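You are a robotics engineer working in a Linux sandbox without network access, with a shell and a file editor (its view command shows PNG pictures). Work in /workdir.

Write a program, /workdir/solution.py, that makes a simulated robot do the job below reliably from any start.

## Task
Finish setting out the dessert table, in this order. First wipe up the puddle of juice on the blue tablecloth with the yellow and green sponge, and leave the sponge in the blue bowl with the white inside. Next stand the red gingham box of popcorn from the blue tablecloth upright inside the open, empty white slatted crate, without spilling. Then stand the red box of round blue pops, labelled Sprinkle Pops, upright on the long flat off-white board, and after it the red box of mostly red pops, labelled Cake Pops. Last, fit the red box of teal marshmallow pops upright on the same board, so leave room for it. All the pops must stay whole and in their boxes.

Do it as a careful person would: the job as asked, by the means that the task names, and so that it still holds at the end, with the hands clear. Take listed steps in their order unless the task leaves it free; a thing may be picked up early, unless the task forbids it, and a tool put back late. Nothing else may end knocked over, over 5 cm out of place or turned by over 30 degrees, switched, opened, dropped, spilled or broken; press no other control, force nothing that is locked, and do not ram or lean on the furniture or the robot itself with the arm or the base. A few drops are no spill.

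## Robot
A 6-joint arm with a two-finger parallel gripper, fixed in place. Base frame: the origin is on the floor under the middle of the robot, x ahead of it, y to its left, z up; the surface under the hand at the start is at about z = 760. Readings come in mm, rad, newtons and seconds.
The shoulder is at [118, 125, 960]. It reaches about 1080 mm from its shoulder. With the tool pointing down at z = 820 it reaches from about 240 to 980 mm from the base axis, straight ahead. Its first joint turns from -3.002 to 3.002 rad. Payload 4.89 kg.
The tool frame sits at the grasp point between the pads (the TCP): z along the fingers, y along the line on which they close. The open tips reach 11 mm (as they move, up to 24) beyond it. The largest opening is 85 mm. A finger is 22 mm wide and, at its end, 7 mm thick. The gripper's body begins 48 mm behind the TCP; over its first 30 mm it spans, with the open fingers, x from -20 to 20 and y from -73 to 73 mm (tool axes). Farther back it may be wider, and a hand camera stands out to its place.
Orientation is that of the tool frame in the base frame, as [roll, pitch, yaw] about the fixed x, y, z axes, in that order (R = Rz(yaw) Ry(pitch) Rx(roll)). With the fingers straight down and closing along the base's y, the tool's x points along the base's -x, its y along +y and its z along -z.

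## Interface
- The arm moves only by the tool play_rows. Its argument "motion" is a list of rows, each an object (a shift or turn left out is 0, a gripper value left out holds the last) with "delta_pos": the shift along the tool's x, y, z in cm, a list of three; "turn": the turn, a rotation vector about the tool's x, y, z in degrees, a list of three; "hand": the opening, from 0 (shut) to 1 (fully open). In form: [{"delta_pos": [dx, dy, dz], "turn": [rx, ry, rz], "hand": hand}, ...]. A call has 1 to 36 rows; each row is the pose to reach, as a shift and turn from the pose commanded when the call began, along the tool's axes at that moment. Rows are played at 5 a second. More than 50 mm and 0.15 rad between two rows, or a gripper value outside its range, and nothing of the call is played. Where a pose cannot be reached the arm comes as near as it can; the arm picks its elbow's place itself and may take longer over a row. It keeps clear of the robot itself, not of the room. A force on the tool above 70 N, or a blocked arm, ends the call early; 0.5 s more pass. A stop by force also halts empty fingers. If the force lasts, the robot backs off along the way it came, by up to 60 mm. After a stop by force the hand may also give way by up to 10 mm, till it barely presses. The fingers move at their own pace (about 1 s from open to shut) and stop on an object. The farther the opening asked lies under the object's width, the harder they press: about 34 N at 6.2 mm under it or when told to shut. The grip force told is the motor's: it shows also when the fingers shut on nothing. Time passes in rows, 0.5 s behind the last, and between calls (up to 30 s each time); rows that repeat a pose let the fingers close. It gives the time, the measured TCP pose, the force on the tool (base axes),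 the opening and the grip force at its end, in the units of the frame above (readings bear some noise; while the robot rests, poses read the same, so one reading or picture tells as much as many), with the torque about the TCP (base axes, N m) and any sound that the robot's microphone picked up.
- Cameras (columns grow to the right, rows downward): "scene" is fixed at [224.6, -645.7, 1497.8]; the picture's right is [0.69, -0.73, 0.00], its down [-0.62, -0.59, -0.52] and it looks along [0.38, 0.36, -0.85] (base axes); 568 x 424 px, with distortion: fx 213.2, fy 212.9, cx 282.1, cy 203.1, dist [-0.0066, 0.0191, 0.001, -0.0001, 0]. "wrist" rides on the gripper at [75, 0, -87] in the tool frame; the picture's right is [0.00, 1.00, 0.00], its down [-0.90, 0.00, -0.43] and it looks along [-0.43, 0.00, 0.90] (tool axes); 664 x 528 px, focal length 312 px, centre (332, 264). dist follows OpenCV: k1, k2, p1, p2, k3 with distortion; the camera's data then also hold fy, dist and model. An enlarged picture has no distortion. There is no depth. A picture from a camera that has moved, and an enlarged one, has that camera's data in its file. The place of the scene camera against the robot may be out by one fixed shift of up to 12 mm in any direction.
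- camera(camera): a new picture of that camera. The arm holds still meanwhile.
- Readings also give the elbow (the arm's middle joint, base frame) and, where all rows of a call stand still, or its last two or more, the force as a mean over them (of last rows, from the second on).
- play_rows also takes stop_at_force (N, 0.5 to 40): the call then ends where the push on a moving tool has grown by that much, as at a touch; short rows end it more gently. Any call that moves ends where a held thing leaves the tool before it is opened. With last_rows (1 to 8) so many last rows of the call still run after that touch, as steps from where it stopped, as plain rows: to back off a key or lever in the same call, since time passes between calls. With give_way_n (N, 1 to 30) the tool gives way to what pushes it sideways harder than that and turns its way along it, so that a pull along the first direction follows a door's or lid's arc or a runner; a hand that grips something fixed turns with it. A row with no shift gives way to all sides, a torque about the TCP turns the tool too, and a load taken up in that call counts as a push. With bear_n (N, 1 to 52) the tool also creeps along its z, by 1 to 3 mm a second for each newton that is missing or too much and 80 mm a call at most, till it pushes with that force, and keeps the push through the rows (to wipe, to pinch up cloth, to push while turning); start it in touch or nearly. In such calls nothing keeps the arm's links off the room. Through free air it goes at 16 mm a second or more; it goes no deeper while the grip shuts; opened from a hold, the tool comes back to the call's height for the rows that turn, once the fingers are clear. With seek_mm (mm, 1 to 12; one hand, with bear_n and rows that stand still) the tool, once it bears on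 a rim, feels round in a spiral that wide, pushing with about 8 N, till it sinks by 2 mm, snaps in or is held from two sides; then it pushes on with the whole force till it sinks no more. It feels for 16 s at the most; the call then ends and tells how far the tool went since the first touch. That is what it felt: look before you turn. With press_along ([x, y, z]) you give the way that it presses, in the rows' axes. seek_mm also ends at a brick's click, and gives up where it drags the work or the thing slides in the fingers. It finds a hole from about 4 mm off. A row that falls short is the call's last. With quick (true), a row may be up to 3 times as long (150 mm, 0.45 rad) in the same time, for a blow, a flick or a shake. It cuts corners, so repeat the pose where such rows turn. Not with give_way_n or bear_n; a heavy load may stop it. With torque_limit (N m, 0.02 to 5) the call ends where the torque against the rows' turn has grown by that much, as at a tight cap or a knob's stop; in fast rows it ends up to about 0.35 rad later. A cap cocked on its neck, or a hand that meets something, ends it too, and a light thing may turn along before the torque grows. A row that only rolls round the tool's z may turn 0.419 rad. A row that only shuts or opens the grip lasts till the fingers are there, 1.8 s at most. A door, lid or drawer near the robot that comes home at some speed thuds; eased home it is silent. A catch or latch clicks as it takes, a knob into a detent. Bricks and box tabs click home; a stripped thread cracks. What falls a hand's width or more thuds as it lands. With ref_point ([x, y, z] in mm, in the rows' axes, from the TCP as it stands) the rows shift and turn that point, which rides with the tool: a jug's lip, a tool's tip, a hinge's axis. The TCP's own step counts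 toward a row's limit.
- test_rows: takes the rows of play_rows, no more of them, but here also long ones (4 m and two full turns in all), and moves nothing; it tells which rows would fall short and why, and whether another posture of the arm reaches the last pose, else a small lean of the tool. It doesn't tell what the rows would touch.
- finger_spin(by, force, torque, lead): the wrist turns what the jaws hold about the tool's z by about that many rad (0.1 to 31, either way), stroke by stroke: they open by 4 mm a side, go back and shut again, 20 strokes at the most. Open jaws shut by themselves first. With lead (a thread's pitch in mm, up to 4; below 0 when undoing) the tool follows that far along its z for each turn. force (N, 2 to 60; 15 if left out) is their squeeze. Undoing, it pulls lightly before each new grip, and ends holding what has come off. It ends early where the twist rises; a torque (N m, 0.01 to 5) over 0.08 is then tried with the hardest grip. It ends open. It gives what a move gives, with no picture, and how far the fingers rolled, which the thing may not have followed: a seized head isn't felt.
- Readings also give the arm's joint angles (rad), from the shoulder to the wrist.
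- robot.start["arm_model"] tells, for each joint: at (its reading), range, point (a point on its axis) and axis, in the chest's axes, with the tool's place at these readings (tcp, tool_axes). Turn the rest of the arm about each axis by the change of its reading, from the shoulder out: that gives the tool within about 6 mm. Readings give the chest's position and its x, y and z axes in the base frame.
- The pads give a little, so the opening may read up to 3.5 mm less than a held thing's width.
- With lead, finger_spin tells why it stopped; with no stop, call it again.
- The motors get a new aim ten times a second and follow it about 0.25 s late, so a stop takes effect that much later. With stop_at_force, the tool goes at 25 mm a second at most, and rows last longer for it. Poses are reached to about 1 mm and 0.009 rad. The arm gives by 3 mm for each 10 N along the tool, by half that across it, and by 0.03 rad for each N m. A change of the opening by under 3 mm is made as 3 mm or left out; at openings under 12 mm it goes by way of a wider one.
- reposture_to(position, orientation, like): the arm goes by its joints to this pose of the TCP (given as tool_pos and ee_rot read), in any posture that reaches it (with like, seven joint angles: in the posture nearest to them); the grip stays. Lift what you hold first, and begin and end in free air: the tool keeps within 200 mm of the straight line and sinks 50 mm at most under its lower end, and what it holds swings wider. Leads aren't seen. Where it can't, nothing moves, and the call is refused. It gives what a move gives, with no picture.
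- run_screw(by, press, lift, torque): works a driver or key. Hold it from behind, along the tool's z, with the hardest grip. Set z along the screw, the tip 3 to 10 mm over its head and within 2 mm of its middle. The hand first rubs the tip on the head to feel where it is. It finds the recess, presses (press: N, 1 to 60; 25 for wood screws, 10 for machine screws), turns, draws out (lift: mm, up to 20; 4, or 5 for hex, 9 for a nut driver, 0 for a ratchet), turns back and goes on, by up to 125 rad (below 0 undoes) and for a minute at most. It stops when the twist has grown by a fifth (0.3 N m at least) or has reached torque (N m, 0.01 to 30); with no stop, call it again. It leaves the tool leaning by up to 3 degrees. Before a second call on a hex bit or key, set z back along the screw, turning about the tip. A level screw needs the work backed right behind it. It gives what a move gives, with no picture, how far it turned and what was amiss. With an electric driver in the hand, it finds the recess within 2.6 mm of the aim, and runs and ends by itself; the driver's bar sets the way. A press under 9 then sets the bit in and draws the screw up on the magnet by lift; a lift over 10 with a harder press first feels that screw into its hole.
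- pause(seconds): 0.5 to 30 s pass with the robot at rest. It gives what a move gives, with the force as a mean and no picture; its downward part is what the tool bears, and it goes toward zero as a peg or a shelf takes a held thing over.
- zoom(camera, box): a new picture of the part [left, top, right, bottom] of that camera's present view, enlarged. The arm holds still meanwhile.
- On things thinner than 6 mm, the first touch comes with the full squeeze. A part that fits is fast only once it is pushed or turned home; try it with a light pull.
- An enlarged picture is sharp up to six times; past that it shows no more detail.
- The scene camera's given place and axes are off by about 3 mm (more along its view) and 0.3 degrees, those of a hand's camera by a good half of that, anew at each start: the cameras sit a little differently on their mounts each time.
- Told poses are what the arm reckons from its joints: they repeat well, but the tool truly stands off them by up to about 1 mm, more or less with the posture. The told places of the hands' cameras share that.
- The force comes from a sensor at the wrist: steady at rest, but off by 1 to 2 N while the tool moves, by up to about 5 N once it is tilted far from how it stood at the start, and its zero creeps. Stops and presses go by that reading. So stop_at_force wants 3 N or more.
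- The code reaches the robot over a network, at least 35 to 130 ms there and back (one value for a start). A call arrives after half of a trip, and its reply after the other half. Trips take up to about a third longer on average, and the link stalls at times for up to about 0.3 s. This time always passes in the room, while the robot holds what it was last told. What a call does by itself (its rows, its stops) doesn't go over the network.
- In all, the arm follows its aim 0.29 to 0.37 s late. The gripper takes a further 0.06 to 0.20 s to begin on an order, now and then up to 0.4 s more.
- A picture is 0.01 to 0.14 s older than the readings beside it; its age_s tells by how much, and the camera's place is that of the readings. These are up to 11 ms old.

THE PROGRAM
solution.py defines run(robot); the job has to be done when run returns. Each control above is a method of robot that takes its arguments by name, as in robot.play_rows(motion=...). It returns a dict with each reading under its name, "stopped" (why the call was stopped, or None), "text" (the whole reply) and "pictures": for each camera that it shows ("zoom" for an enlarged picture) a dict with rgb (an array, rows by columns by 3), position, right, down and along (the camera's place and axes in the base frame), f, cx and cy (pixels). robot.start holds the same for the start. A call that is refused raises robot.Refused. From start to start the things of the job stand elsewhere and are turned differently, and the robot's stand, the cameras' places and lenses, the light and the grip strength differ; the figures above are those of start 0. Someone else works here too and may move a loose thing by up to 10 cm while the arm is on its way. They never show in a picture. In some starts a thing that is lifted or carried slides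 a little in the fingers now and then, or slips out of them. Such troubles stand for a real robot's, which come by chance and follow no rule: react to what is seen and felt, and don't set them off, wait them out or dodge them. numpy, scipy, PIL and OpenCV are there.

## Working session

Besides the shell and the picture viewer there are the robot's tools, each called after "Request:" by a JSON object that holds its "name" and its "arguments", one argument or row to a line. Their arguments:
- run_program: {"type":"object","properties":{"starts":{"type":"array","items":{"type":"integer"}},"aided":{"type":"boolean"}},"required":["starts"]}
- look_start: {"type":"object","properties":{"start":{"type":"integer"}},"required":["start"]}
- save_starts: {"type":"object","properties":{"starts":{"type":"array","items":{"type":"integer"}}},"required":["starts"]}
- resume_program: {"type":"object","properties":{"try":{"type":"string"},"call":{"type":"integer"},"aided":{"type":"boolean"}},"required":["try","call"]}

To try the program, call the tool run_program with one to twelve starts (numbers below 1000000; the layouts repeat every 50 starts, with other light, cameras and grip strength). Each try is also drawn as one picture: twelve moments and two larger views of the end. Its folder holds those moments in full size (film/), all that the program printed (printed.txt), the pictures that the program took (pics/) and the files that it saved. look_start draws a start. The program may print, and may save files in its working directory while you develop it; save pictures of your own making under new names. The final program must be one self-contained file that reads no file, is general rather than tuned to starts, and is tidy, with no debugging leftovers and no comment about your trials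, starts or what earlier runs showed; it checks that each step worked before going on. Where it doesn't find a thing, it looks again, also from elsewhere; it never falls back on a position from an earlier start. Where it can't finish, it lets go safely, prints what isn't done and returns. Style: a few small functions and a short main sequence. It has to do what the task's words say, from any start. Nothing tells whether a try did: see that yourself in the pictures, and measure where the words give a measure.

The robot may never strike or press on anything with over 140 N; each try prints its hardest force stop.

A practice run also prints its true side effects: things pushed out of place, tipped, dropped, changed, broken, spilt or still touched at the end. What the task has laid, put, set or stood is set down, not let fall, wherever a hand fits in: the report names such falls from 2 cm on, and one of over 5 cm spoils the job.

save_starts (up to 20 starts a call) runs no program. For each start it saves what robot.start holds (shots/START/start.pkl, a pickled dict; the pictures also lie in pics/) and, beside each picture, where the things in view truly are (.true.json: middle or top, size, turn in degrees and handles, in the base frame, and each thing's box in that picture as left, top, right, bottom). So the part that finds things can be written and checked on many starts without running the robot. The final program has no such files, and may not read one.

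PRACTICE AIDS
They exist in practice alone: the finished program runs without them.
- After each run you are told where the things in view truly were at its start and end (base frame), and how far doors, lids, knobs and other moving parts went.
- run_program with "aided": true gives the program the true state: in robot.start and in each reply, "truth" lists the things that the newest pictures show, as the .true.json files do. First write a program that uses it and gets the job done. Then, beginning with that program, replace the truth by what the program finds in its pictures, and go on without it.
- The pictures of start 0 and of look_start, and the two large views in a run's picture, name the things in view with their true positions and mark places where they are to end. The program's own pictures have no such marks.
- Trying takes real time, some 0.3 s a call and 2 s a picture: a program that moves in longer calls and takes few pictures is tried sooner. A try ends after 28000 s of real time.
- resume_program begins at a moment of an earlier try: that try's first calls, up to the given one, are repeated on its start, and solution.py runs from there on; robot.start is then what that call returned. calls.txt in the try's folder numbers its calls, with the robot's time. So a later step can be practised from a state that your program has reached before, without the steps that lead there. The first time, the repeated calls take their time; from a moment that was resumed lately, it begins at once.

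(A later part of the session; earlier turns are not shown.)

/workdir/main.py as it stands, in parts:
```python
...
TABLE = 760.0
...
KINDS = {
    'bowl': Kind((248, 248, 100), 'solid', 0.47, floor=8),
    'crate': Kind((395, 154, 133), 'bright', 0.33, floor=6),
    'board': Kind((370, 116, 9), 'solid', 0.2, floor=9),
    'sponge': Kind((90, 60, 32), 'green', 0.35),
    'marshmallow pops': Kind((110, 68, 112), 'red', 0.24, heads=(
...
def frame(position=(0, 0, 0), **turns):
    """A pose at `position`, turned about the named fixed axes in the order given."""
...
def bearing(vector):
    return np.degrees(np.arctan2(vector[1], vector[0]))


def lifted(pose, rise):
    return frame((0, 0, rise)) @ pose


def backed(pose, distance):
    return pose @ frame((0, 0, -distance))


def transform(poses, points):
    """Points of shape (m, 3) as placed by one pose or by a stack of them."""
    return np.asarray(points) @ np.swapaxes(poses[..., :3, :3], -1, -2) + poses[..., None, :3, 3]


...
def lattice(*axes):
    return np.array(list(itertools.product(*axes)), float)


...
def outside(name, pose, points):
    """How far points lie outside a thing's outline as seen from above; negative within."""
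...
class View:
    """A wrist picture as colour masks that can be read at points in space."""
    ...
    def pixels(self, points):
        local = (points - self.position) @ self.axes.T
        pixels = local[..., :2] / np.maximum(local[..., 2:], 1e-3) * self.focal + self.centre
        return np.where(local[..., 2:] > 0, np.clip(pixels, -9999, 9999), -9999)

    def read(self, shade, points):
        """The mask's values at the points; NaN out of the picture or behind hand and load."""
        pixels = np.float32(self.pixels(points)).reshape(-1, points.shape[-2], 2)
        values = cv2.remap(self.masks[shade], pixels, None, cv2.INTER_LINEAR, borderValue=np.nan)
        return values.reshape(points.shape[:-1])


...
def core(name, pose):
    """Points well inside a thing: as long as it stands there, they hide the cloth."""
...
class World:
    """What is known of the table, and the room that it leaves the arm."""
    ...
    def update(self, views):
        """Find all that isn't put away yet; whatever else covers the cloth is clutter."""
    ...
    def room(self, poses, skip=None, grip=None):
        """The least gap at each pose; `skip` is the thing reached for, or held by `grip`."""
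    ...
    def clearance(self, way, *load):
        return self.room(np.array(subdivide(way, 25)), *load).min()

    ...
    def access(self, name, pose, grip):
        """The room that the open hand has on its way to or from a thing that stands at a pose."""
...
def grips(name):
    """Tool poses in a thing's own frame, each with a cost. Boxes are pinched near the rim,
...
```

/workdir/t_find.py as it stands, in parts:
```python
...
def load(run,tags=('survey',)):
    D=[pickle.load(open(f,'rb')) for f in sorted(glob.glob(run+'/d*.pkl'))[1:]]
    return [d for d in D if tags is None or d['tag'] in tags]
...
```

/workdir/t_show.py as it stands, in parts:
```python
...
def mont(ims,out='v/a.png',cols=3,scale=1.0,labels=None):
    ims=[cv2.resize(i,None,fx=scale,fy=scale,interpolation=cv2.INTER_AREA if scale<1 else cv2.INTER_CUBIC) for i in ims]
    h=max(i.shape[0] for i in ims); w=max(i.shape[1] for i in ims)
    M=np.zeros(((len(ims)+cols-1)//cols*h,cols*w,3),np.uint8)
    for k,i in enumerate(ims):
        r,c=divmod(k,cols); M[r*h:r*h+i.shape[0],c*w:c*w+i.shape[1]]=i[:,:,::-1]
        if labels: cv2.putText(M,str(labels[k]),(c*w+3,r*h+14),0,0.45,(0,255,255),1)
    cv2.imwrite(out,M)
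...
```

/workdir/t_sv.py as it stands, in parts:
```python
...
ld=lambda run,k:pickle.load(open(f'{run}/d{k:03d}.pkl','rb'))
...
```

```bash
cd /workdir && cat src/d_act.py; cat dbg.py; cat dev.sh build.sh l2.sh
```

```text
# ---------------------------------------------------------------- moving

class Arm:
    """The robot, driven by poses in the base frame."""

    def __init__(self, robot):
        self.robot, self.reading, self.opening, self.hold = robot, robot.start, OPEN, None

    @property
    def pose(self):
        roll, pitch, yaw = np.degrees(self.reading['ee_rot'])
        return frame(self.reading['tool_pos'], x=roll, y=pitch, z=yaw)

    def look(self):
        picture = self.robot.camera(camera='wrist')['pictures']['wrist']
        return View(picture, self.hold.corners(self.pose) if self.hold else None)

    def play(self, poses, opening=None, **options):
        """One call of rows; whether it was stopped early."""
        rows = [{'delta_pos': list(transform(np.linalg.inv(self.pose), pose[None, :3, 3])[0] / 10),
                 'turn': list(turn_between(self.pose, pose))} for pose in poses]
        if opening is not None:
            self.opening, rows = opening, [{**row, 'hand': opening / OPEN} for row in rows]
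        self.reading = self.robot.play_rows(motion=rows, **options)
        if self.hold and self.reading['gripper_force'] < 2.5:
            self.reading = {**self.robot.pause(seconds=1), 'stopped': self.reading['stopped']}
        if self.hold and self.reading['gripper_force'] < 2.5:
            name, self.hold = self.hold.name, None
            raise Trouble(f'the {name} slipped out of the fingers')
        return bool(self.reading['stopped'])

    def glide(self, way, speed, **options):
        """Go through the poses with a soft start and end; whether it was stopped early."""
        way = [self.pose, *way]
        marks = np.cumsum([0] + [gap(a, b) + 1e-3 for a, b in zip(way, way[1:])])
        calls = int(np.ceil(marks[-1] / speed / 6))
        count = int(np.ceil(marks[-1] / speed / calls * 5)) + 2
        pace = np.minimum(np.minimum(np.arange(count), np.arange(count)[::-1]) + 1, 3)
        for call in range(calls):
            along = (call + np.cumsum(pace) / pace.sum()) / calls * marks[-1]
            places = np.interp(along, marks, np.arange(len(way))).clip(max=len(way) - 1 - 1e-9)
            if self.play([blend(way[int(k)], way[int(k) + 1], k % 1) for k in places], **options):
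                return True
        return False

    def move(self, *way, speed=220, **options):
        stopped = self.glide(way, speed, **options)
        if stopped or gap(self.pose, way[-1]) > 20:
            raise Trouble(f"the arm did not get through ({self.reading['stopped'] or 'fell short'})")

    def feel(self, pose, speed):
        """Go towards a pose until something is touched; whether it was."""
        return self.glide([pose], speed, stop_at_force=4.5)

    def squeeze(self, force):
        """Close step by step until the grip is firm enough, and no firmer."""
        for _ in range(4):
            self.play([self.pose], self.opening - 3.05)
            if self.reading['gripper_force'] >= force:
                break
        return self.reading['gripper_force'] > force / 2

    def release(self):
        self.hold = None
        self.play([self.pose], OPEN)


def way_to(arm, world, pose):
    way = world.route(arm.pose, pose)
    if way is None:
        raise Trouble('there is no free way for the arm')
    return way[1:]


def withdraw(arm, world, name):
    """Draw the open fingers straight back from a thing."""
    for reach in range(STANDOFF, 20, -20):
        if world.clearance([backed(arm.pose, 10), backed(arm.pose, reach)], name) > 0:
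            return arm.move(backed(arm.pose, reach), speed=80)


def look_over(arm, world, attempt):
    """Pictures of the table from a near and a far arc; each attempt uses other places."""
    arm.move(*way_to(arm, world, tool(polar(400, 0, 1220), 0, -25)))
    views = [arm.look()]
    table = tablecloth(views)[1]
    ahead = bearing(GRID[table & (RANGE < RANGE[table].min() + 60)].mean(axis=0) - BASE)
    ahead += (0, 9, -5)[attempt % 3]
    inset = (0, 50, 25)[attempt % 3]
    poses = [tool(polar(450 + inset, ahead + turn, 1220), ahead + turn, -5)
             for turn in (-35, -5, 25, 55)]
    poses += [tool(polar(790 - inset, ahead + turn, 1200), ahead + turn + 190, -28)
              for turn in (32, 12, -8, -28)]
    for pose in poses:
        if way := world.route(arm.pose, pose):
            arm.glide(way[1:], 220)
            views.append(arm.look())
    return views


def survey(arm, world, attempt):
    world.update(look_over(arm, world, attempt))
    if world.missing():
        raise Trouble(f"not found: {', '.join(world.missing())}")


def check_table(arm, world):
    """A new picture, in which all must still stand where it was."""
    view = arm.look()
    moved = [name for name in world.moved([view]) if not (arm.hold and name == arm.hold.name)]
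    if moved:
        raise Trouble(f'the {moved[0]} is no longer where it was')
    return view


def sight(arm, world, name, close_views):
    """Look at a thing from where the hand is, and bring its pose up to date."""
    close_views.append(check_table(arm, world))
    known = world.things[name]
    close = fit(name, known, close_views)
    pose = fit(name, known, close_views + world.views, (6, 3, 3, 2))
    if quality(name, pose, close_views, 6) < 0.85 * quality(name, close, close_views, 6):
        pose = close
    if quality(name, pose, close_views) < 0.25 or gap(pose, known) > 70 or shift(pose, known) > 20:
        raise Trouble(f'the {name} is no longer where it was')
    world.things[name] = pose


# ---------------------------------------------------------------- the job

def pick(arm, world, name, grip):
    """Close in on a thing, looking again on the way, and grip it."""
    take = world.things[name] @ grip
    world.tried.append(take)
    far = backed(take, 230)
    roomy = world.clearance([far, take], name) > 15 and world.route(arm.pose, far)
    *across, entry = way_to(arm, world, far if roomy else backed(take, STANDOFF))
    arm.move(*across)
    check_table(arm, world)
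    arm.move(entry)
    close_views = []
    for stop in (STANDOFF, 55) if roomy else (55,):
        sight(arm, world, name, close_views)
        arm.move(backed(world.things[name] @ grip, stop), speed=120)
    sight(arm, world, name, close_views)
    arm.move(world.things[name] @ grip, speed=25, stop_at_force=7)
    opening, force = (46, 7) if name == 'sponge' else (KINDS[name].size[1] - 1, 18)
    arm.play([arm.pose], opening)
    if not arm.squeeze(force):
        raise Trouble(f'the fingers missed the {name}')
    view = arm.look()
    arm.hold = Hold(name, world.things.pop(name), arm.pose, view)


def carry(arm, world, spot):
    """Take the load to just over a spot, checking the hold after each leg. Near the table a box
    goes slowly, so that the hand would not run into it after a slip."""
    hold = arm.hold
    way = world.haul(arm.pose, spot @ hold.planned, hold.name, hold.planned)[1]
    if way is None:
        raise Trouble(f'there is no free way for the {hold.name}')
    ceiling = TABLE + hold.planned[2, 3] + 2 * HOVER if hold.name in BOXES else 0
    for low, stretch in itertools.groupby(subdivide(way[:-1], 30)[1:], lambda at: at[2, 3] < ceiling):
        stretch = list(stretch)
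        for leg in np.array_split(stretch, len(stretch) // (6 if low else 12) + 1):
            sag = max(0, landing(spot, hold)[0][2, 3] - way[-1][2, 3])
            pace = {'speed': 45, 'stop_at_force': 7} if low else {'speed': 120}
            arm.move(*[lifted(pose, sag) for pose in leg], **pace)
            if hold.name in BOXES and arm.reading['gripper_force'] < 16:
                arm.squeeze(16)
            held_well = hold.follow(check_table(arm, world), arm.pose) and not hold.slid()
            if not held_well and parking(world, arm.pose, hold) is not None:
                raise Trouble(f'the {hold.name} slid in the fingers')


def wipe(arm, world):
    """Rub the held sponge over the puddle until no juice shows."""
    grip = arm.hold.grip
    around = ndimage.binary_dilation(world.puddle, iterations=10)
    for _ in range(4):
        way = plan_wipe(world, grip)
        carry(arm, world, way[0] @ np.linalg.inv(grip))
        if not arm.feel(lifted(way[0], -12), 12):
            raise Trouble('the sponge did not meet the table')
        for stroke in np.reshape(way, (-1, 3, 4, 4)):
            rise = arm.pose[2, 3] - stroke[0][2, 3]
            arm.glide([lifted(pose, rise) for pose in stroke], 70, bear_n=6,
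                      press_along=list(-arm.pose[2, :3]))
        middle = frame(GRID[around].mean(axis=0), z=bearing(way[0][:3, 1]) - 90)
        carry(arm, world, middle @ tool((60, 0, 240), 0) @ np.linalg.inv(grip))
        world.puddle = juice([check_table(arm, world)], around)
        if world.puddle.sum() * CELL ** 2 < 100:
            world.done.add('juice')
            return
    raise Trouble('some juice is left')


def landing(spot, hold):
    """Tool poses from the touch of a box's lowest edge until it stands flat on the spot.
    A box that has pivoted in the pads is rolled back upright on that edge."""
    attitude = spot[:3, :3] @ hold.planned[:3, :3]
    turn = hold.planned[:3, :3] @ hold.grip[:3, :3].T
    tilt = np.degrees(np.arctan2(turn[0, 2], turn[2, 2]))
    edge = np.array([np.sign(tilt) * KINDS[hold.name].size[0] / 2, 0, 0])
    way = []
    for angle in np.linspace(tilt, 0, 6):
        pose = spot @ frame(edge, y=angle) @ frame(-edge) @ hold.grip
        pose[:3, :3] = attitude
        way.append(pose)
    return way


def set_down(arm, world, spot):
    """Lower the load on a spot until it is borne, and let go."""
    hold = arm.hold
    for _ in range(4):
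        way, grip = landing(spot, hold), hold.grip
        arm.move(lifted(way[0], max(8, arm.pose[2, 3] - way[0][2, 3])), speed=60)
        touched = arm.feel(lifted(way[0], 8), 25) or arm.feel(lifted(way[0], -14), 10)
        early = arm.pose[2, 3] - way[0][2, 3]
        hold.follow(arm.look(), arm.pose)
        if gap(hold.grip, grip) < 22 and early < 35 and (touched or hold.name == 'sponge'):
            break
    else:
        raise Trouble(f'the {hold.name} would not go down on its spot')
    if gap(way[0], way[-1]) > 6:
        arm.glide([lifted(pose, early - 1) for pose in way[1:]], 15, stop_at_force=15)
    arm.release()
    world.things[hold.name] = spot
    withdraw(arm, world, hold.name)


def confirm(world, name, view):
    """See that a thing stands upright and well within its home."""
    pose, home = world.things[name], HOMES[name]
    if name == 'popcorn':
        there = gingham_end(pose, view) > 0.35
    else:
        pose = fit(name, pose, [view])
        there = quality(name, pose, [view]) > 0.35
    if not there or outside(home, world.things[home], pose[:3, 3]) > -45:
        raise Trouble(f'the {name} is not seen standing on its spot')
    world.things[name] = pose
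    world.done.add(name)


def put_away(arm, world, name):
    grip, spot = plan(world, name, arm.pose)
    pick(arm, world, name, grip)
    if name == 'sponge' and 'juice' not in world.done:
        wipe(arm, world)
    carry(arm, world, spot)
    set_down(arm, world, spot)
    confirm(world, name, check_table(arm, world))


def stand_back(arm, world):
    """Raise the hand high over the board and the crate, and see that all is still in place."""
    ahead = bearing((world.things['board'] + world.things['crate'])[:3, 3] / 2 - BASE)
    arm.move(*way_to(arm, world, tool(polar(780, ahead, 1200), ahead + 190, -28)))
    check_table(arm, world)


def let_go(arm, world, name):
    """Set down what is held, below the hand or where it came from, and draw the hand clear."""
    for _ in range(3):
        try:
            if not arm.hold:
                arm.release()
                return withdraw(arm, world, name)
            spot = parking(world, arm.pose, arm.hold)
            if spot is None:
                carry(arm, world, spot := arm.hold.origin)
            return set_down(arm, world, spot)
        except (Trouble, arm.robot.Refused) as trouble:
            print(f'While letting go: {trouble}.')


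def run(robot):
    arm, world = Arm(robot), World(robot.start)
    for attempt in range(15):
        name = None
        try:
            survey(arm, world, attempt)
            for name in HOMES:
                if name not in world.done:
                    put_away(arm, world, name)
            name = None
            stand_back(arm, world)
            print('The dessert table is set out.')
            return
        except (Trouble, robot.Refused) as trouble:
            print(f'Looking again: {trouble}.')
            if name:
                let_go(arm, world, name)
    print('Not done:', ', '.join(name for name in ('juice', *HOMES) if name not in world.done))


# ---- development logging
import pickle as _pk, traceback as _tb, time as _t
_F=open('log.txt','w')
def _log(*a): print(*a,file=_F,flush=True)
def _p(p): return '(%.0f %.0f %.0f %.1f)'%(*p[:3,3],bearing(p[:3,0]))
_n=[0]
_look=Arm.look
def look(self):
    r=self.robot.camera(camera='wrist'); _n[0]+=1
    _pk.dump(dict(pic=r['pictures']['wrist'],pose=self.pose,tag='',hold=self.hold and (self.hold.name,self.hold.grip),truth=r.get('truth')),open('d%03d.pkl'%_n[0],'wb'))
    _log('  look',_n[0])
    return View(r['pictures']['wrist'],self.hold.corners(self.pose) if self.hold else None)
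Arm.look=look
_play=Arm.play
def play(self,poses,opening=None,**o):
    try: return _play(self,poses,opening,**o)
    finally:
        r=self.reading
        if opening is not None or o or r['stopped']: _log('   play',len(poses),opening,{k:v for k,v in o.items() if k!='press_along'},np.round(r['tool_pos'],1),'F',np.round(r['ft_force'],1),'w',r['gripper_width'],r['gripper_force'],(r['stopped'] or '')[:70])
Arm.play=play
def _wrap(owner,name,show):
    f=owner[name] if isinstance(owner,dict) else getattr(owner,name)
    def g(*a,**k):
        try: r=f(*a,**k)
        except Trouble as e: _log('TROUBLE in',name,e); raise
        _log(name,show(r,*a)); return r
    if isinstance(owner,dict): owner[name]=g
    else: setattr(owner,name,g)
_G=globals()
def _upd(r,w,v):
    _pk.dump((w.things,w.puddle,w.to_clutter),open('w%03d.pkl'%_n[0],'wb'))
    return ' '.join(n[:4]+_p(p)+'%.2f'%(quality(n,p,v)*likeness(n,p,v)) for n,p in w.things.items())+' puddle %d'%(w.puddle.sum()*16)
_wrap(World,'update',_upd)
_wrap(_G,'plan',lambda r,w,n,h:'%s lean %.0f x %.0f spot %s access %.0f %.0f'%(n,np.degrees(np.arctan2(-r[0][2,0],-r[0][2,2])),r[0][0,3],_p(r[1]),w.access(n,w.things[n],r[0]),w.access(n,r[1],r[0])))
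_wrap(_G,'sight',lambda r,a,w,n,c:n+_p(w.things[n])+' q %.2f'%quality(n,w.things[n],c))
_wrap(_G,'confirm',lambda r,w,n,v:n+_p(w.things[n])+' %.2f'%(gingham_end(w.things[n],v) if n=='popcorn' else quality(n,w.things[n],[v])))
def _fol(r,h,v,hand):
    d=h.planned@np.linalg.inv(h.grip)
    m=(h.planned-h.grip)[:3,3]
    return '%d x%.1f z%.1f tilt %.1f like %.2f'%(r,m[0],m[2],np.degrees(np.arctan2(d[0,2],d[2,2])),h.likeness(v,(hand@np.linalg.inv(h.grip))[None])[0])
_wrap(Hold,'follow',_fol)
def _mv(r,w,views):
    return ' '.join('%s %.2f/%d'%(n[:3],average(s,prior=4),np.isfinite(s).sum()) for n,p in w.things.items() for s in [[1-v.read('solid',core(n,p)) for v in facing(views,core(n,p)[-1],UP,0.25)]] if average(s,prior=4)>0.04)
_wrap(World,'moved',_mv)
_wrap(_G,'juice',lambda r,*a:r.sum()*16)
for _k in ('set_down','pick','withdraw','wipe','carry'): _wrap(_G,_k,lambda r,a,*b:'done t=%.0f'%a.reading['time'])
sh /workdir/build.sh; cat /workdir/main.py /workdir/dbg.py > /workdir/solution.py
cat /workdir/src/[a-z]_*.py > /workdir/main.py
grep -v "^moved $\|^  look\|^juice\|^withdraw\|^set_down done\|^carry done" runs/$1/log.txt | sed -E 's/\{.stop_at_force.: ([0-9.]+)\}/s\1/; s/stopped in row ([0-9]+): the force on the tool.*/TOUCH\1/; s/ None / /; s/ +/ /g; s/^update.*(popc\([^)]*\)[0-9.]+)/update \1/' | cut -c1-${2:-200}
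```

```bash
cd /workdir && ls runs/029_start546 | head -50; cat runs/029_start546/printed.txt; tail -5 runs/029_start546/log.txt; tail -5 runs/029_start546/calls.txt; echo; cat runs/029_start624/printed.txt; tail -5 runs/029_start624/log.txt; tail -5 runs/029_start624/calls.txt; free -m; df -h /workdir /tmp; du -sh runs
```

```text
calls.txt
d001.pkl
d002.pkl
d003.pkl
d004.pkl
d005.pkl
d006.pkl
d007.pkl
d008.pkl
d009.pkl
d010.pkl
d011.pkl
d012.pkl
d013.pkl
d014.pkl
d015.pkl
d016.pkl
d017.pkl
d018.pkl
d019.pkl
d020.pkl
d021.pkl
d022.pkl
d023.pkl
d024.pkl
d025.pkl
d026.pkl
d027.pkl
d028.pkl
d029.pkl
d030.pkl
d031.pkl
d032.pkl
d033.pkl
d034.pkl
film
film.png
log.txt
pics
printed.txt
solution.py
w009.pkl
  look 33
moved 
follow 1 x-1.0 z0.5 tilt 0.0 like 0.86
  look 34
moved 
76 187.0 s camera
77 190.9 s play_rows
78 191.0 s camera
79 194.9 s play_rows
80 195.1 s camera

moved 
follow 1 x0.0 z-0.5 tilt -0.0 like 0.96
   play 11 None {'stop_at_force': 7} [ 295.9 -500.9  933.1] F [-0.7  3.2 -1.3] w 60.8 17.4 
  look 32
moved 
72 164.5 s camera
73 178.7 s play_rows
74 178.8 s camera
75 183.1 s play_rows
76 183.1 s camera
               total        used        free      shared  buff/cache   available
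Mem:            3984         350        3285          13         592        3634
Swap:              0           0           0
Filesystem      Size  Used Avail Use% Mounted on
/dev/vda        252G   14G   68G  17% /
/dev/vda        252G   14G   68G  17% /
12G	runs
```

```bash
cd /workdir && cat t_cmp.py t_sv.py t_526.py t_all.py; cat ed.py
```

```text
from t_sv import *
import main_old
def P(p): return '(%.0f %.0f %.0f)'%(*p[:2,3],bearing(p[:3,0]))
st=pickle.load(open('shots/0/start.pkl','rb'))
files=sorted(glob.glob(sys.argv[1]+'/w*.pkl'))[int(sys.argv[2])::int(sys.argv[3])]
for f in files:
    run=f[:-9]; k=int(f[-7:-4]); old=pickle.load(open(f,'rb'))[0]
    V=[View(ld(run,j)['pic']) for j in range(max(1,k-8),k+1)]
    w=World(st); t0=time.time()
    for n in HOMES:
        if old.get(n) is not None and old[n][2,3]>762: w.things[n]=old[n]; w.done.add(n); w.things[HOMES[n]]=old[HOMES[n]]
    w.update(V); s=''
    for n in KINDS:
        a,b=old.get(n),w.things.get(n)
        if a is None or b is None: s+=' %s missing %s %s'%(n,a is None,b is None); continue
        if shift(a,b)>7 or (n!='bowl' and abs((bearing(a[:3,0])-bearing(b[:3,0])+(180 if n in POPS else 90))%(360 if n in POPS else 180)-(180 if n in POPS else 90))>7): s+=' %s %s %.2f -> %s %.2f'%(n[:4],P(a),quality(n,a,V),P(b),quality(n,b,V))
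    print(f[5:],'%.0fs'%(time.time()-t0),s,flush=True)
from t_all import *
import main,re
ld=lambda run,k:pickle.load(open(f'{run}/d{k:03d}.pkl','rb'))
def surveys(pat,allsv=False):
    for run in sorted(glob.glob(pat)):
        try: L=open(run+'/log.txt').read().split('\n')
        except: 
            yield run,list(range(1,10)); continue
        if not any(l.startswith('update') for l in L): yield run,list(range(1,10)); continue
        k=0;last=0;n=0
        for l in L:
            if l.startswith('  look'): k=int(l.split()[1])
            if l.startswith('update'):
                yield run,list(range(last+1,k+1)); last=k; n+=1
                if not allsv or n>=3: break
            if l.startswith('plan'): break
def gain(pic,g):
    p=dict(pic); p['rgb']=np.uint8(np.clip(np.float32(pic['rgb'])*g,0,255)); return p
if __name__=='__main__':
  g=float(sys.argv[2]) if len(sys.argv)>2 else 1
  for run,ks in surveys(sys.argv[1],True):
    i=int(run.split('start')[1])%50; T=world_of(i).things
    w=World(pickle.load(open('shots/0/start.pkl','rb'))); t0=time.time()
    V=[View(gain(ld(run,k)['pic'],g)) for k in ks]; w.update(V)
    s=''
    for n,p in w.things.items():
        e=np.linalg.norm((p-T[n])[:2,3]); a=(bearing(p[:3,0])-bearing(T[n][:3,0])+180)%360-180
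        if n not in POPS: a=(a+90)%180-90
        s+=' %s %.2f %.0f/%.0f'%(n[:3],quality(n,p,V)*likeness(n,p,V),e,0 if n=='bowl' else a)
    print(run[5:],ks[0],len(ks),w.missing(),w.puddle.sum()*16,s,'%.0fs'%(time.time()-t0),flush=True)
import pickle, sys, glob, numpy as np
from main import *
np.set_printoptions(precision=2,suppress=True,linewidth=200)
def load(run,k=1):
    w=World(pickle.load(open('shots/0/start.pkl','rb')))
    f=sorted(glob.glob(run+'/w*.pkl'))[k]
    w.things,w.puddle,w.to_clutter=pickle.load(open(f,'rb'))
    at=pickle.load(open(f.replace('/w','/d'),'rb'))['pose']
    return w,at
if __name__=='__main__':
    w,at=load('runs/023_start526'); n='marshmallow pops'
    grip,spot=plan(w,n); take=w.things[n]@grip
    for d in (0,55,120,230):
        p=backed(take,d)
        print(d,[round(w.room(lifted(p,z)[None],n if d<100 else None)[0]) for z in range(0,300,25)], w.linkage.solve(p[None])[0][0], w.route(at,p) is not None)
        print('   slack',[round(w.linkage.solve(lifted(p,z)[None])[1][0]) for z in range(0,300,25)])
    b=backed(take,120)
    for z in (1140,1080,1020,960):
        way=np.array(subdivide([at,*w.swing(at,lifted(b,max(0,z-b[2,3]))),b],25)); r=w.room(way); k=r.argmin()
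        a,s,l=w.linkage.solve(way); print(z,k,len(way),round(r[k]),way[k][:3,3],a[k],s[k])
from t_id import *
from tl import truth
from scipy import ndimage as ndi
np.set_printoptions(precision=1,suppress=True,linewidth=200)
ST=np.load('static.npy')
def world_of(i):
    w=World(pickle.load(open(f'shots/{i}/start.pkl','rb')))
    w.things={k+(' pops' if k+' pops' in POPS else ''):v for k,v in true_poses(truth(i)).items()}
    B=w.things['board']; L=(GRID-B[:3,3])@B[:3,:3]
    w.to_clutter=ndi.map_coordinates(ST,[(958.8-L[...,1]-250)/3,(L[...,0]+227.7+900)/3],order=1,cval=500)
    if 'bowl' not in w.things: w.things['bowl']=frame(polar(700,12 if i!=18 else 57,760))
    return w
if __name__=='__main__':
  for i in map(int,sys.argv[1:]):
    w=world_of(i); s=str(i); t0=time.time(); at=tool(polar(790,-73,1200),117,-28)
    for n in HOMES:
        try: grip,spot=plan(w,n,at)
        except Trouble as e: s+=' | FAIL '+n; w.things.pop(n); continue
        take=w.things[n]@grip; leave=spot@grip; c,way=w.haul(take,leave,n,grip); P=np.array(way)[:,:3,3]; st=np.linalg.norm(np.diff(P,axis=0),axis=1); hi=(P[1:,2]+P[:-1,2])/2-grip[2,3]-760>45; loc=np.linalg.inv(w.things[HOMES[n]])@spot
        c0=w.route(at,backed(take,120))
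        s+='|%s %.0f,%.0f,%.0f c%s %.0f %.0f %.0f'%(n[:2],np.degrees(np.arctan2(-grip[2,0],-grip[2,2])),grip[0,3],loc[0,3]+loc[2,0]*60,'NONE' if c0 is None else round(w.clearance(c0)),w.access(n,w.things[n],grip),w.clearance(way,n,grip),w.access(n,spot,grip))
        s+=' sw%.2f sl%.0f'%(w.linkage.solve(np.array(subdivide(way,25)+[backed(take,120),backed(leave,120)]))[0][:,4].max(),w.linkage.solve(np.array(subdivide(way,25)+[backed(take,120),backed(leave,120)]))[1].min())
        s+=' H%.0f/%.0f'%(st[hi].sum(),st.sum())
        w.things[n]=spot; at=backed(leave,120)
    print(s,'%.0fs'%(time.time()-t0),flush=True)
def sub(path,old,new):
    s=open(path).read(); assert old in s,(path,old); open(path,'w').write(s.replace(old,new))
A,B,C,D=['src/'+f for f in ('a_head.py','b_see.py','c_plan.py','d_act.py')]
```

```bash
cd /workdir && cat > t_prof.py <<'E'
from t_sv import *
import cProfile,pstats
run='runs/029_start546'
st=pickle.load(open('shots/0/start.pkl','rb'))
V=[View(ld(run,j)['pic']) for j in range(1,10)]
w=World(st)
cProfile.run('w.update(V)','/tmp/prof')
pstats.Stats('/tmp/prof').sort_stats('cumtime').print_stats(22)
E
python t_prof.py | cut -c1-150 | tail -32; nproc; python -c "import cv2; print(cv2.getNumThreads())"
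```

```text
Mon Dec 28 01:02:05 2026    /tmp/prof

         493556 function calls (493544 primitive calls) in 42.853 seconds

   Ordered by: cumulative time
   List reduced from 201 to 22 due to restriction <22>

   ncalls  tottime  percall  cumtime  percall filename:lineno(function)
        1    0.000    0.000   42.853   42.853 {built-in method builtins.exec}
        1    0.000    0.000   42.853   42.853 <string>:1(<module>)
        1    0.002    0.002   42.853   42.853 /workdir/main.py:593(update)
        8    0.016    0.002   40.539    5.067 /workdir/main.py:569(find)
      105    0.041    0.000   28.889    0.275 /workdir/main.py:293(fit)
      837    3.229    0.004   28.749    0.034 /workdir/main.py:277(match)
    15971    0.465    0.000   20.302    0.001 /workdir/main.py:194(read)
    15971   16.695    0.001   17.270    0.001 /workdir/main.py:189(pixels)
        8    0.324    0.040   12.588    1.573 /workdir/main.py:322(candidates)
    18176    7.402    0.000    7.402    0.000 {method 'reduce' of 'numpy.ufunc' objects}
      259    4.753    0.018    4.753    0.018 {filter2D}
       20    0.431    0.022    3.817    0.191 /workdir/main.py:217(layer)
        8    0.012    0.002    3.458    0.432 /workdir/main.py:308(hints)
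     8976    0.024    0.000    3.450    0.000 {method 'sum' of 'numpy.ndarray' objects}
    15971    2.507    0.000    2.507    0.000 {remap}
       24    2.218    0.092    2.218    0.092 {built-in method scipy.ndimage._nd_image.min_or_max_filter1d}
       12    0.000    0.000    1.536    0.128 /workdir/main.py:312(<genexpr>)


2
2
```

```bash
cd /workdir && sh l2.sh 029_start606 170 | head -60; cat t_show.py
```

```text
update popc(286 -472 760 42.5)0.32 mars(404 -473 760 45.7)0.55 spri(616 -472 760 48.4)0.59 cake(708 -311 760 46.7)0.58 puddle 7872
plan sponge lean -10 x 0 spot (684 -7 768 0.0) access 28 29
sight sponge(409 -341 760 57.5) q 0.66
sight sponge(407 -336 760 57.5) q 0.73
sight sponge(408 -341 760 57.0) q 0.79
 play 14 s7 [ 408.8 -341.3 790.5] F [ 0. -0.2 0.1] w 85.3 0.0 
 play 1 46 {} [ 409.2 -341.3 792. ] F [-0.7 1. 4.3] w 48.9 6.9 
 play 1 42.95 {} [ 408.8 -341.6 792.4] F [0. 1.5 4.8] w 46.1 6.6 
 play 1 39.900000000000006 {} [ 408.8 -341.4 792.7] F [-0.3 1.7 5.2] w 43.3 7.7 
pick done t=86
follow 1 x0.0 z0.0 tilt 0.0 like 0.01
follow 1 x0.0 z0.0 tilt 0.0 like -0.03
follow 1 x0.0 z0.0 tilt 0.0 like 0.55
follow 1 x0.0 z0.0 tilt 0.0 like -0.01
 play 16 s4.5 [ 417.5 -227.9 796.1] F [-0.2 -0.2 2.8] w 42.8 6.7 TOUCH12
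 play 19 {'bear_n': 6} [ 418.7 -226.8 792.7] F [4.1 0.8 4.8] w 42.8 7.1 
 play 22 {'bear_n': 6} [ 425.9 -261.2 791.7] F [4.4 0.9 5.9] w 43.3 7.6 
follow 1 x0.0 z0.0 tilt 0.0 like 0.10
follow 1 x0.0 z0.0 tilt 0.0 like 0.24
wipe done t=119
follow 1 x0.0 z0.0 tilt 0.0 like 0.28
follow 1 x0.0 z0.0 tilt 0.0 like 0.16
 play 23 s4.5 [684.5 -7.8 913.5] F [-0.5 -0.4 -0.4] w 42.4 5.8 
 play 23 s4.5 [683.7 -8.1 808.3] F [-0.1 -0.3 0.2] w 42.4 4.9 
 play 13 s4.5 [683.8 -7.8 803.4] F [-0.4 -0.4 3.1] w 42.8 6.7 TOUCH7
follow 1 x0.0 z0.0 tilt 0.0 like 0.21
 play 1 85.0 {} [683.9 -8. 802.2] F [ 0. -0.5 0.2] w 84.8 0.0 
confirm sponge(684 -12 768 -0.4) 0.59
plan popcorn lean 35 x -31 spot (497 -940 766 -66.3) access 5 30
moved spr 0.15/46 spo 0.79/15
moved spr 0.19/46 spo 0.79/15
TROUBLE in sight the sprinkle pops is no longer where it was
TROUBLE in pick the sprinkle pops is no longer where it was
 play 1 85.0 {} [ 212.9 -540. 1005.6] F [ 0.8 -0.8 1.3] w 84.8 0.1 
update popc(286 -471 760 42.1)0.33 spri(615 -472 760 45.5)0.63 cake(708 -308 760 44.2)0.60 mars(708 -308 760 44.4)0.60 puddle 0
plan popcorn lean 45 x 31 spot (582 -902 766 113.8) access 48 29
sight popcorn(286 -471 760 41.0) q 0.47
sight popcorn(286 -471 760 40.3) q 0.50
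sight popcorn(286 -471 760 40.3) q 0.47
 play 14 s7 [ 319.9 -442.8 921.6] F [-2.2 0.4 0.4] w 84.8 0.2 TOUCH11
TROUBLE in pick the arm did not get through (TOUCH11
 play 1 85.0 {} [ 320. -442.8 921.8] F [-2.2 0.8 1.3] w 84.8 0.0 
update popc(286 -472 760 46.4)0.31 spri(620 -473 760 44.7)0.52 cake(709 -310 760 46.7)0.62 mars(708 -310 760 46.8)0.61 puddle 0
plan popcorn lean 45 x 31 spot (580 -904 766 113.7) access 48 29
moved cra 0.06/8
sight popcorn(290 -468 760 41.4) q 0.48
sight popcorn(286 -473 760 40.7) q 0.49
sight popcorn(286 -472 760 40.7) q 0.46
 play 13 s7 [ 319.4 -443.5 922.3] F [-1.3 1.6 1.2] w 84.8 0.1 TOUCH11
TROUBLE in pick the arm did not get through (TOUCH11
 play 1 85.0 {} [ 319.5 -442.6 922.2] F [-1.9 0.4 1.4] w 84.8 0.1 
update popc(286 -473 760 41.4)0.32 spri(618 -471 760 46.0)0.58 mars(403 -473 760 46.0)0.56 cake(707 -311 760 46.3)0.57 puddle 0
plan popcorn lean 35 x -31 spot (498 -939 766 -66.3) access 5 30
moved spo 0.79/15 spr 0.20/45
TROUBLE in pick the sprinkle pops is no longer where it was
 play 1 85.0 {} [ 210.5 -537.6 1005.3] F [ 0.1 -0.6 1.1] w 84.8 0.0 
update popc(286 -471 760 42.1)0.32 spri(615 -474 760 46.0)0.62 mars(707 -311 760 45.6)0.56 cake(707 -311 760 46.0)0.56 puddle 0
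plan popcorn lean 45 x 31 spot (581 -903 766 113.8) access 48 29
sight popcorn(287 -471 760 40.7) q 0.48
sight popcorn(287 -472 760 41.4) q 0.52
import sys,pickle,cv2,numpy as np
def mont(ims,out='v/a.png',cols=3,scale=1.0,labels=None):
    ims=[cv2.resize(i,None,fx=scale,fy=scale,interpolation=cv2.INTER_AREA if scale<1 else cv2.INTER_CUBIC) for i in ims]
    h=max(i.shape[0] for i in ims); w=max(i.shape[1] for i in ims)
    M=np.zeros(((len(ims)+cols-1)//cols*h,cols*w,3),np.uint8)
    for k,i in enumerate(ims):
        r,c=divmod(k,cols); M[r*h:r*h+i.shape[0],c*w:c*w+i.shape[1]]=i[:,:,::-1]
        if labels: cv2.putText(M,str(labels[k]),(c*w+3,r*h+14),0,0.45,(0,255,255),1)
    cv2.imwrite(out,M)
if __name__=='__main__':
    D=[pickle.load(open(p,'rb')) for p in sys.argv[3:]]
    mont([d['pic']['rgb'] for d in D],'v/a.png',int(sys.argv[1]),float(sys.argv[2]),[p[5:8]+p[14:]+' '+d.get('tag','') for p,d in zip(sys.argv[3:],D)])
```

```bash
cd /workdir && sh l2.sh 029_start547 170 | sed -n '/plan cake/,$p' | head -60
```

```text
plan cake pops lean 55 x -34 spot (890 -469 769 -45.0) access 31 43
moved spo 0.14/15
moved spo 0.79/15
sight cake pops(672 -276 760 44.2) q 0.72
sight cake pops(672 -277 760 44.2) q 0.82
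sight cake pops(672 -277 760 44.2) q 0.86
 play 13 s7 [ 647.5 -300.6 856.8] F [-2.1 -0.8 0.4] w 85.2 0.0 
 play 1 67 {} [ 647.4 -300.7 857.1] F [-2.3 -0.7 1. ] w 69.3 7.1 
 play 1 63.95 {} [ 647.3 -300.8 857.2] F [-2.8 -0.9 1.4] w 68.4 20.0 
pick done t=380
 play 21 s7 [ 626.2 -269.5 886. ] F [-2.3 -1. -1.1] w 68.4 18.3 
follow 1 x1.1 z-10.3 tilt 10.2 like 0.95
 play 19 s7 [ 610.5 -242. 911.7] F [-2.1 -1.6 1.8] w 68.4 19.1 
follow 1 x6.3 z-20.4 tilt 21.5 like 0.89
TROUBLE in carry the cake pops slid in the fingers
 play 3 s4.5 [ 653.6 -245.1 913.9] F [-2.1 -1.4 7.7] w 68.4 18.5 
 play 14 s4.5 [ 653.9 -245.1 913.9] F [-1. -1.1 2. ] w 68.4 18.9 TOUCH4
follow 1 x13.9 z-15.1 tilt 43.3 like 0.89
 play 3 s4.5 [ 701. -247. 921.3] F [-2.4 -0.9 -1. ] w 68.4 18.7 
 play 14 s4.5 [ 701.3 -247.7 913.6] F [-0.9 -0.8 1.8] w 68.4 19.0 TOUCH8
follow 1 x13.9 z-15.1 tilt 44.6 like 0.88
 play 22 s15 [ 660.1 -244.5 912.8] F [-2.2 -1.3 2.2] w 68.4 18.7 TOUCH17
 play 1 85.0 {} [ 660.2 -244.5 912.8] F [-1.8 -0.8 1.2] w 85.2 0.2 
moved cak 0.92/328
update popc(543 -867 766 -66.3)0.08 spri(724 -636 769 -45.0)0.65 mars(368 -438 760 44.9)0.63 puddle 0
update popc(543 -867 766 -66.3)0.08 spri(724 -636 769 -45.0)0.59 cake(724 -330 760 -93.3)0.26 mars(368 -438 760 44.9)0.65 puddle 0
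plan cake pops lean 50 x -34 spot (890 -469 769 -45.0) access 1 8
moved cak 0.13/39
TROUBLE in sight the cake pops is no longer where it was
TROUBLE in pick the cake pops is no longer where it was
 play 1 85.0 {} [ 731.2 -204.6 934.3] F [-0.9 -1. 0.9] w 85.2 0.1 
update popc(543 -867 766 -66.3)0.06 spri(724 -636 769 -45.0)0.61 mars(368 -438 760 44.9)0.67 puddle 0
update popc(543 -867 766 -66.3)0.08 spri(724 -636 769 -45.0)0.65 mars(369 -437 760 44.9)0.62 puddle 0
update popc(543 -867 766 -66.3)0.08 spri(724 -636 769 -45.0)0.59 cake(725 -331 760 -93.3)0.26 mars(369 -438 760 44.9)0.64 puddle 0
plan cake pops lean 50 x -34 spot (890 -469 769 -45.0) access 1 8
moved cak 0.14/39
TROUBLE in sight the cake pops is no longer where it was
TROUBLE in pick the cake pops is no longer where it was
 play 1 85.0 {} [ 731.9 -204.9 933.9] F [-0.6 -0.7 0.7] w 85.2 0.0 
update popc(543 -867 766 -66.3)0.06 spri(724 -636 769 -45.0)0.64 mars(369 -438 760 45.1)0.66 puddle 0
update popc(543 -867 766 -66.3)0.09 spri(724 -636 769 -45.0)0.65 mars(369 -438 760 44.9)0.65 puddle 0
update popc(543 -867 766 -66.3)0.08 spri(724 -636 769 -45.0)0.60 cake(725 -330 760 -94.0)0.26 mars(368 -438 760 44.2)0.64 puddle 80
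plan cake pops lean 50 x -34 spot (890 -469 769 -45.0) access 1 8
moved cak 0.14/39
TROUBLE in sight the cake pops is no longer where it was
TROUBLE in pick the cake pops is no longer where it was
 play 1 85.0 {} [ 734. -204.6 934.4] F [-0.5 -1.3 0.7] w 85.2 0.1 
update popc(543 -867 766 -66.3)0.06 spri(724 -636 769 -45.0)0.62 mars(369 -438 760 44.6)0.66 puddle 0
update popc(543 -867 766 -66.3)0.08 spri(724 -636 769 -45.0)0.65 mars(369 -438 760 44.9)0.63 puddle 0
update popc(543 -867 766 -66.3)0.08 spri(724 -636 769 -45.0)0.61 cake(724 -331 760 -94.0)0.26 mars(368 -438 760 44.6)0.64 puddle 0
plan cake pops lean 50 x -34 spot (890 -469 769 -45.0) access 1 8
moved cak 0.14/39
TROUBLE in sight the cake pops is no longer where it was
TROUBLE in pick the cake pops is no longer where it was
 play 1 85.0 {} [ 733.7 -205. 934. ] F [-0.4 -1.2 1. ] w 85.2 0.1 
update popc(543 -867 766 -66.3)0.06 spri(724 -636 769 -45.0)0.61 mars(368 -438 760 44.6)0.66 puddle 0
update popc(543 -867 766 -66.3)0.09 spri(724 -636 769 -45.0)0.66 mars(368 -438 760 44.6)0.63 puddle 0
update popc(543 -867 766 -66.3)0.08 spri(724 -636 769 -45.0)0.60 cake(725 -330 760 -93.3)0.26 mars(369 -437 760 44.9)0.64 puddle 0
plan cake pops lean 50 x -34 spot (890 -469 769 -45.0) access 1 8
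moved cak 0.13/39
```

```bash
cd /workdir && cat > t_fm.py <<'E'
from t_sv import *
from t_show import mont
run='runs/029_start606'
T=pickle.load(open(run+'/w009.pkl','rb'))[0]
L=open(run+'/log.txt').read().split('\n')
ims=[]
for k in (26,27):
    d=ld(run,k); v=View(d['pic']); im=d['pic']['rgb'].copy()
    pts=core('sprinkle pops',T['sprinkle pops']); s=v.read('solid',pts)
    for (u,w),x in zip(v.pixels(pts),s):
        cv2.circle(im,(int(u),int(w)),2,(255,255,0) if x<0.5 else (0,255,0),-1)
    ims+= [im, np.uint8(np.nan_to_num(v.masks['solid'],nan=0.5)[...,None]*255).repeat(3,2)]
mont(ims,cols=2)
E
python t_fm.py
```

```text
(no output)
```

View /workdir/v/a.png

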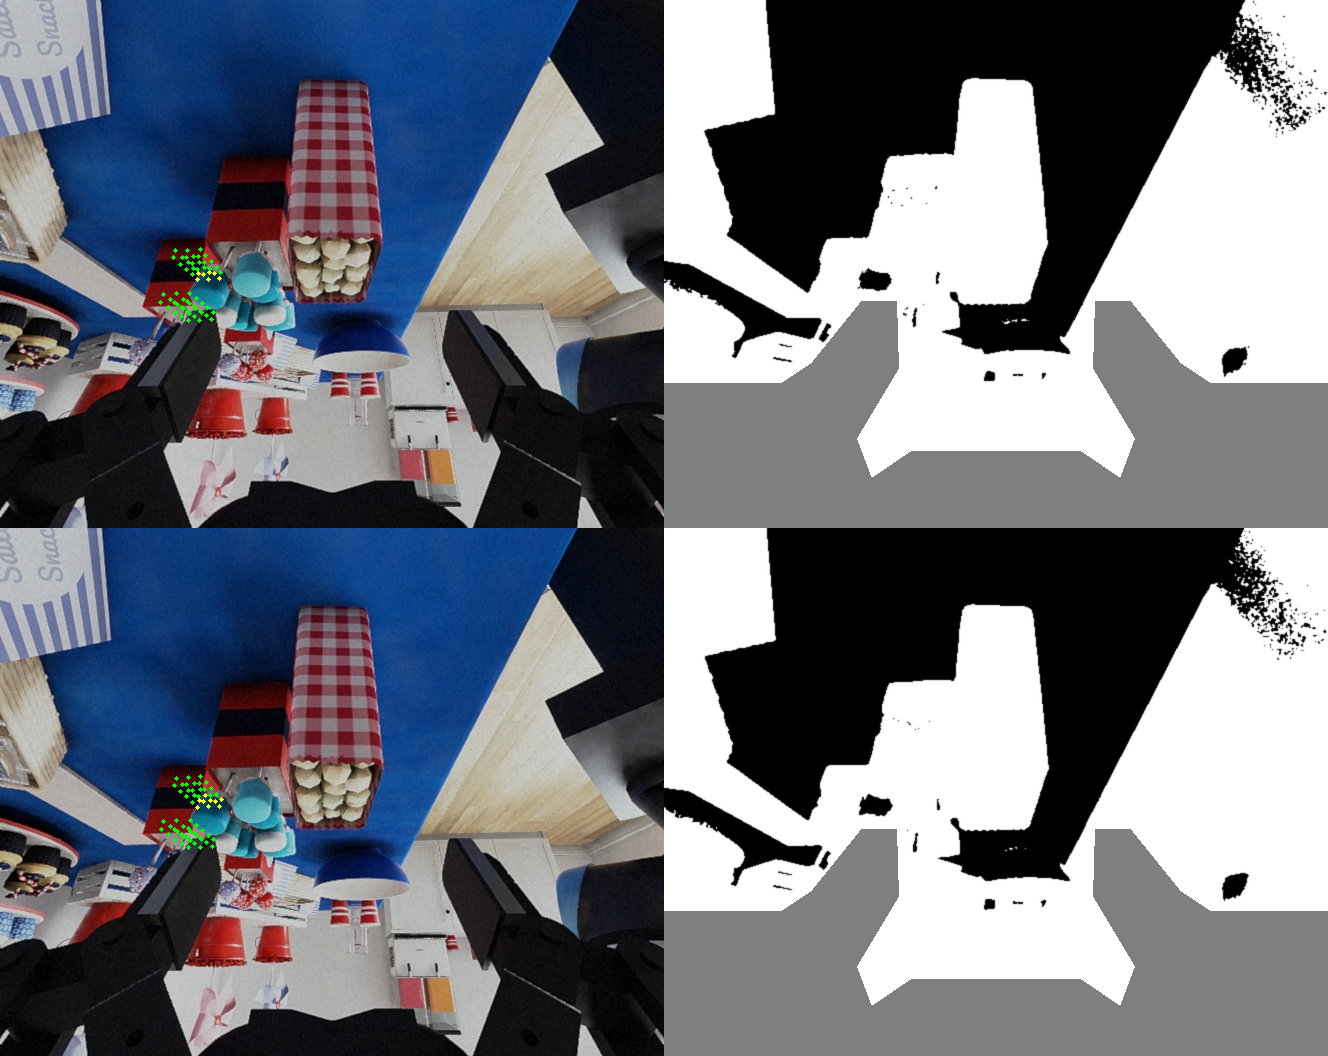

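```bash
cd /workdir && grep -n "look\|follow\|^plan\|TROUBLE\|confirm" runs/029_start547/log.txt | sed -n '/plan cake/,$p' | head -24 | cut -c1-120; cat > t_547.py <<'E'
from t_sv import *
from t_526 import load
run='runs/029_start547'
w,_=load(run,0)
w.things['sprinkle pops']=frame((724,-636,769),z=-45); w.things['popcorn']=frame((543,-867,766),z=-66.3); w.things['sponge']=lifted(w.things['bowl'],8)
w.things.pop('cake pops')
for n,p in w.things.items(): print(n,p[:3,3],bearing(p[:3,0]))
for k in map(int,sys.argv[1:]):
    d=ld(run,k)
    if not d['hold']: continue
    name,grip=d['hold']; hand=d['pose']
    if k==int(sys.argv[1]): planned=grip
    pose = hand @ np.linalg.inv(planned)
    spot = frame((*pose[:2, 3], TABLE), z=bearing(pose[:3, 0]))
    length, width, _ = KINDS[name].size
    outline = transform(spot, lattice((-length / 2, 0, length / 2), (-width / 2, 0, width / 2), [0]))
    print(k,spot[:3,3],bearing(spot[:3,0]),[round(outside(n,o,outline).min()) for n,o in w.things.items()], w.clearance([hand, spot @ planned], name, planned), w.access(name,spot,planned), max(w.access(name,spot,g) for c,g in grips(name)))
    print([round(w.room(backed(spot@planned,x)[None],name)[0]) for x in range(0,130,20)])
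E
```

```text
181:plan cake pops lean 55 x -34 spot (890 -469 769 -45.0) access 31 43
182:  look 54
184:  look 55
187:  look 56
190:  look 57
196:  look 58
199:  look 59
201:follow 1 x1.1 z-10.3 tilt 10.2 like 0.95
203:  look 60
205:follow 1 x6.3 z-20.4 tilt 21.5 like 0.89
206:TROUBLE in carry the cake pops slid in the fingers
209:  look 61
210:follow 1 x13.9 z-15.1 tilt 43.3 like 0.89
213:  look 62
214:follow 1 x13.9 z-15.1 tilt 44.6 like 0.88
219:  look 63
220:  look 64
221:  look 65
222:  look 66
223:  look 67
224:  look 68
225:  look 69
226:  look 70
227:  look 71
```

```bash
cd /workdir && python t_547.py 59 60; python t_show.py 3 0.66 runs/029_start547/d0{58,59,60,61,62,63}.pkl
```

```text
bowl [648.67  26.33 760.  ] 0.0
crate [ 542.54 -867.25  760.  ] 23.65512576475568
board [ 807.06 -552.23  760.  ] 45.02261144893151
sponge [648.67  26.33 768.  ] 0.0
popcorn [ 543. -867.  766.] -66.3
sprinkle pops [ 724. -636.  769.] -45.0
marshmallow pops [ 368.23 -437.65  760.  ] 44.57669615957535
59 [ 658.87 -256.49  760.  ] 21.51933929318499 [112, 416, 203, 201, 503, 282, 221] 28.552346399355244 -6.578944693135181 0.9032336358258704
[29, 32, 31, 32, 23, 7, -7]
60 [ 644.63 -244.1   760.  ] -3.4407639179495293 [113, 436, 211, 204, 533, 294, 216] 79.19323717391683 54.02195184235042 56.24739731357025
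[79, 91, 85, 77, 69, 61, 54]
```

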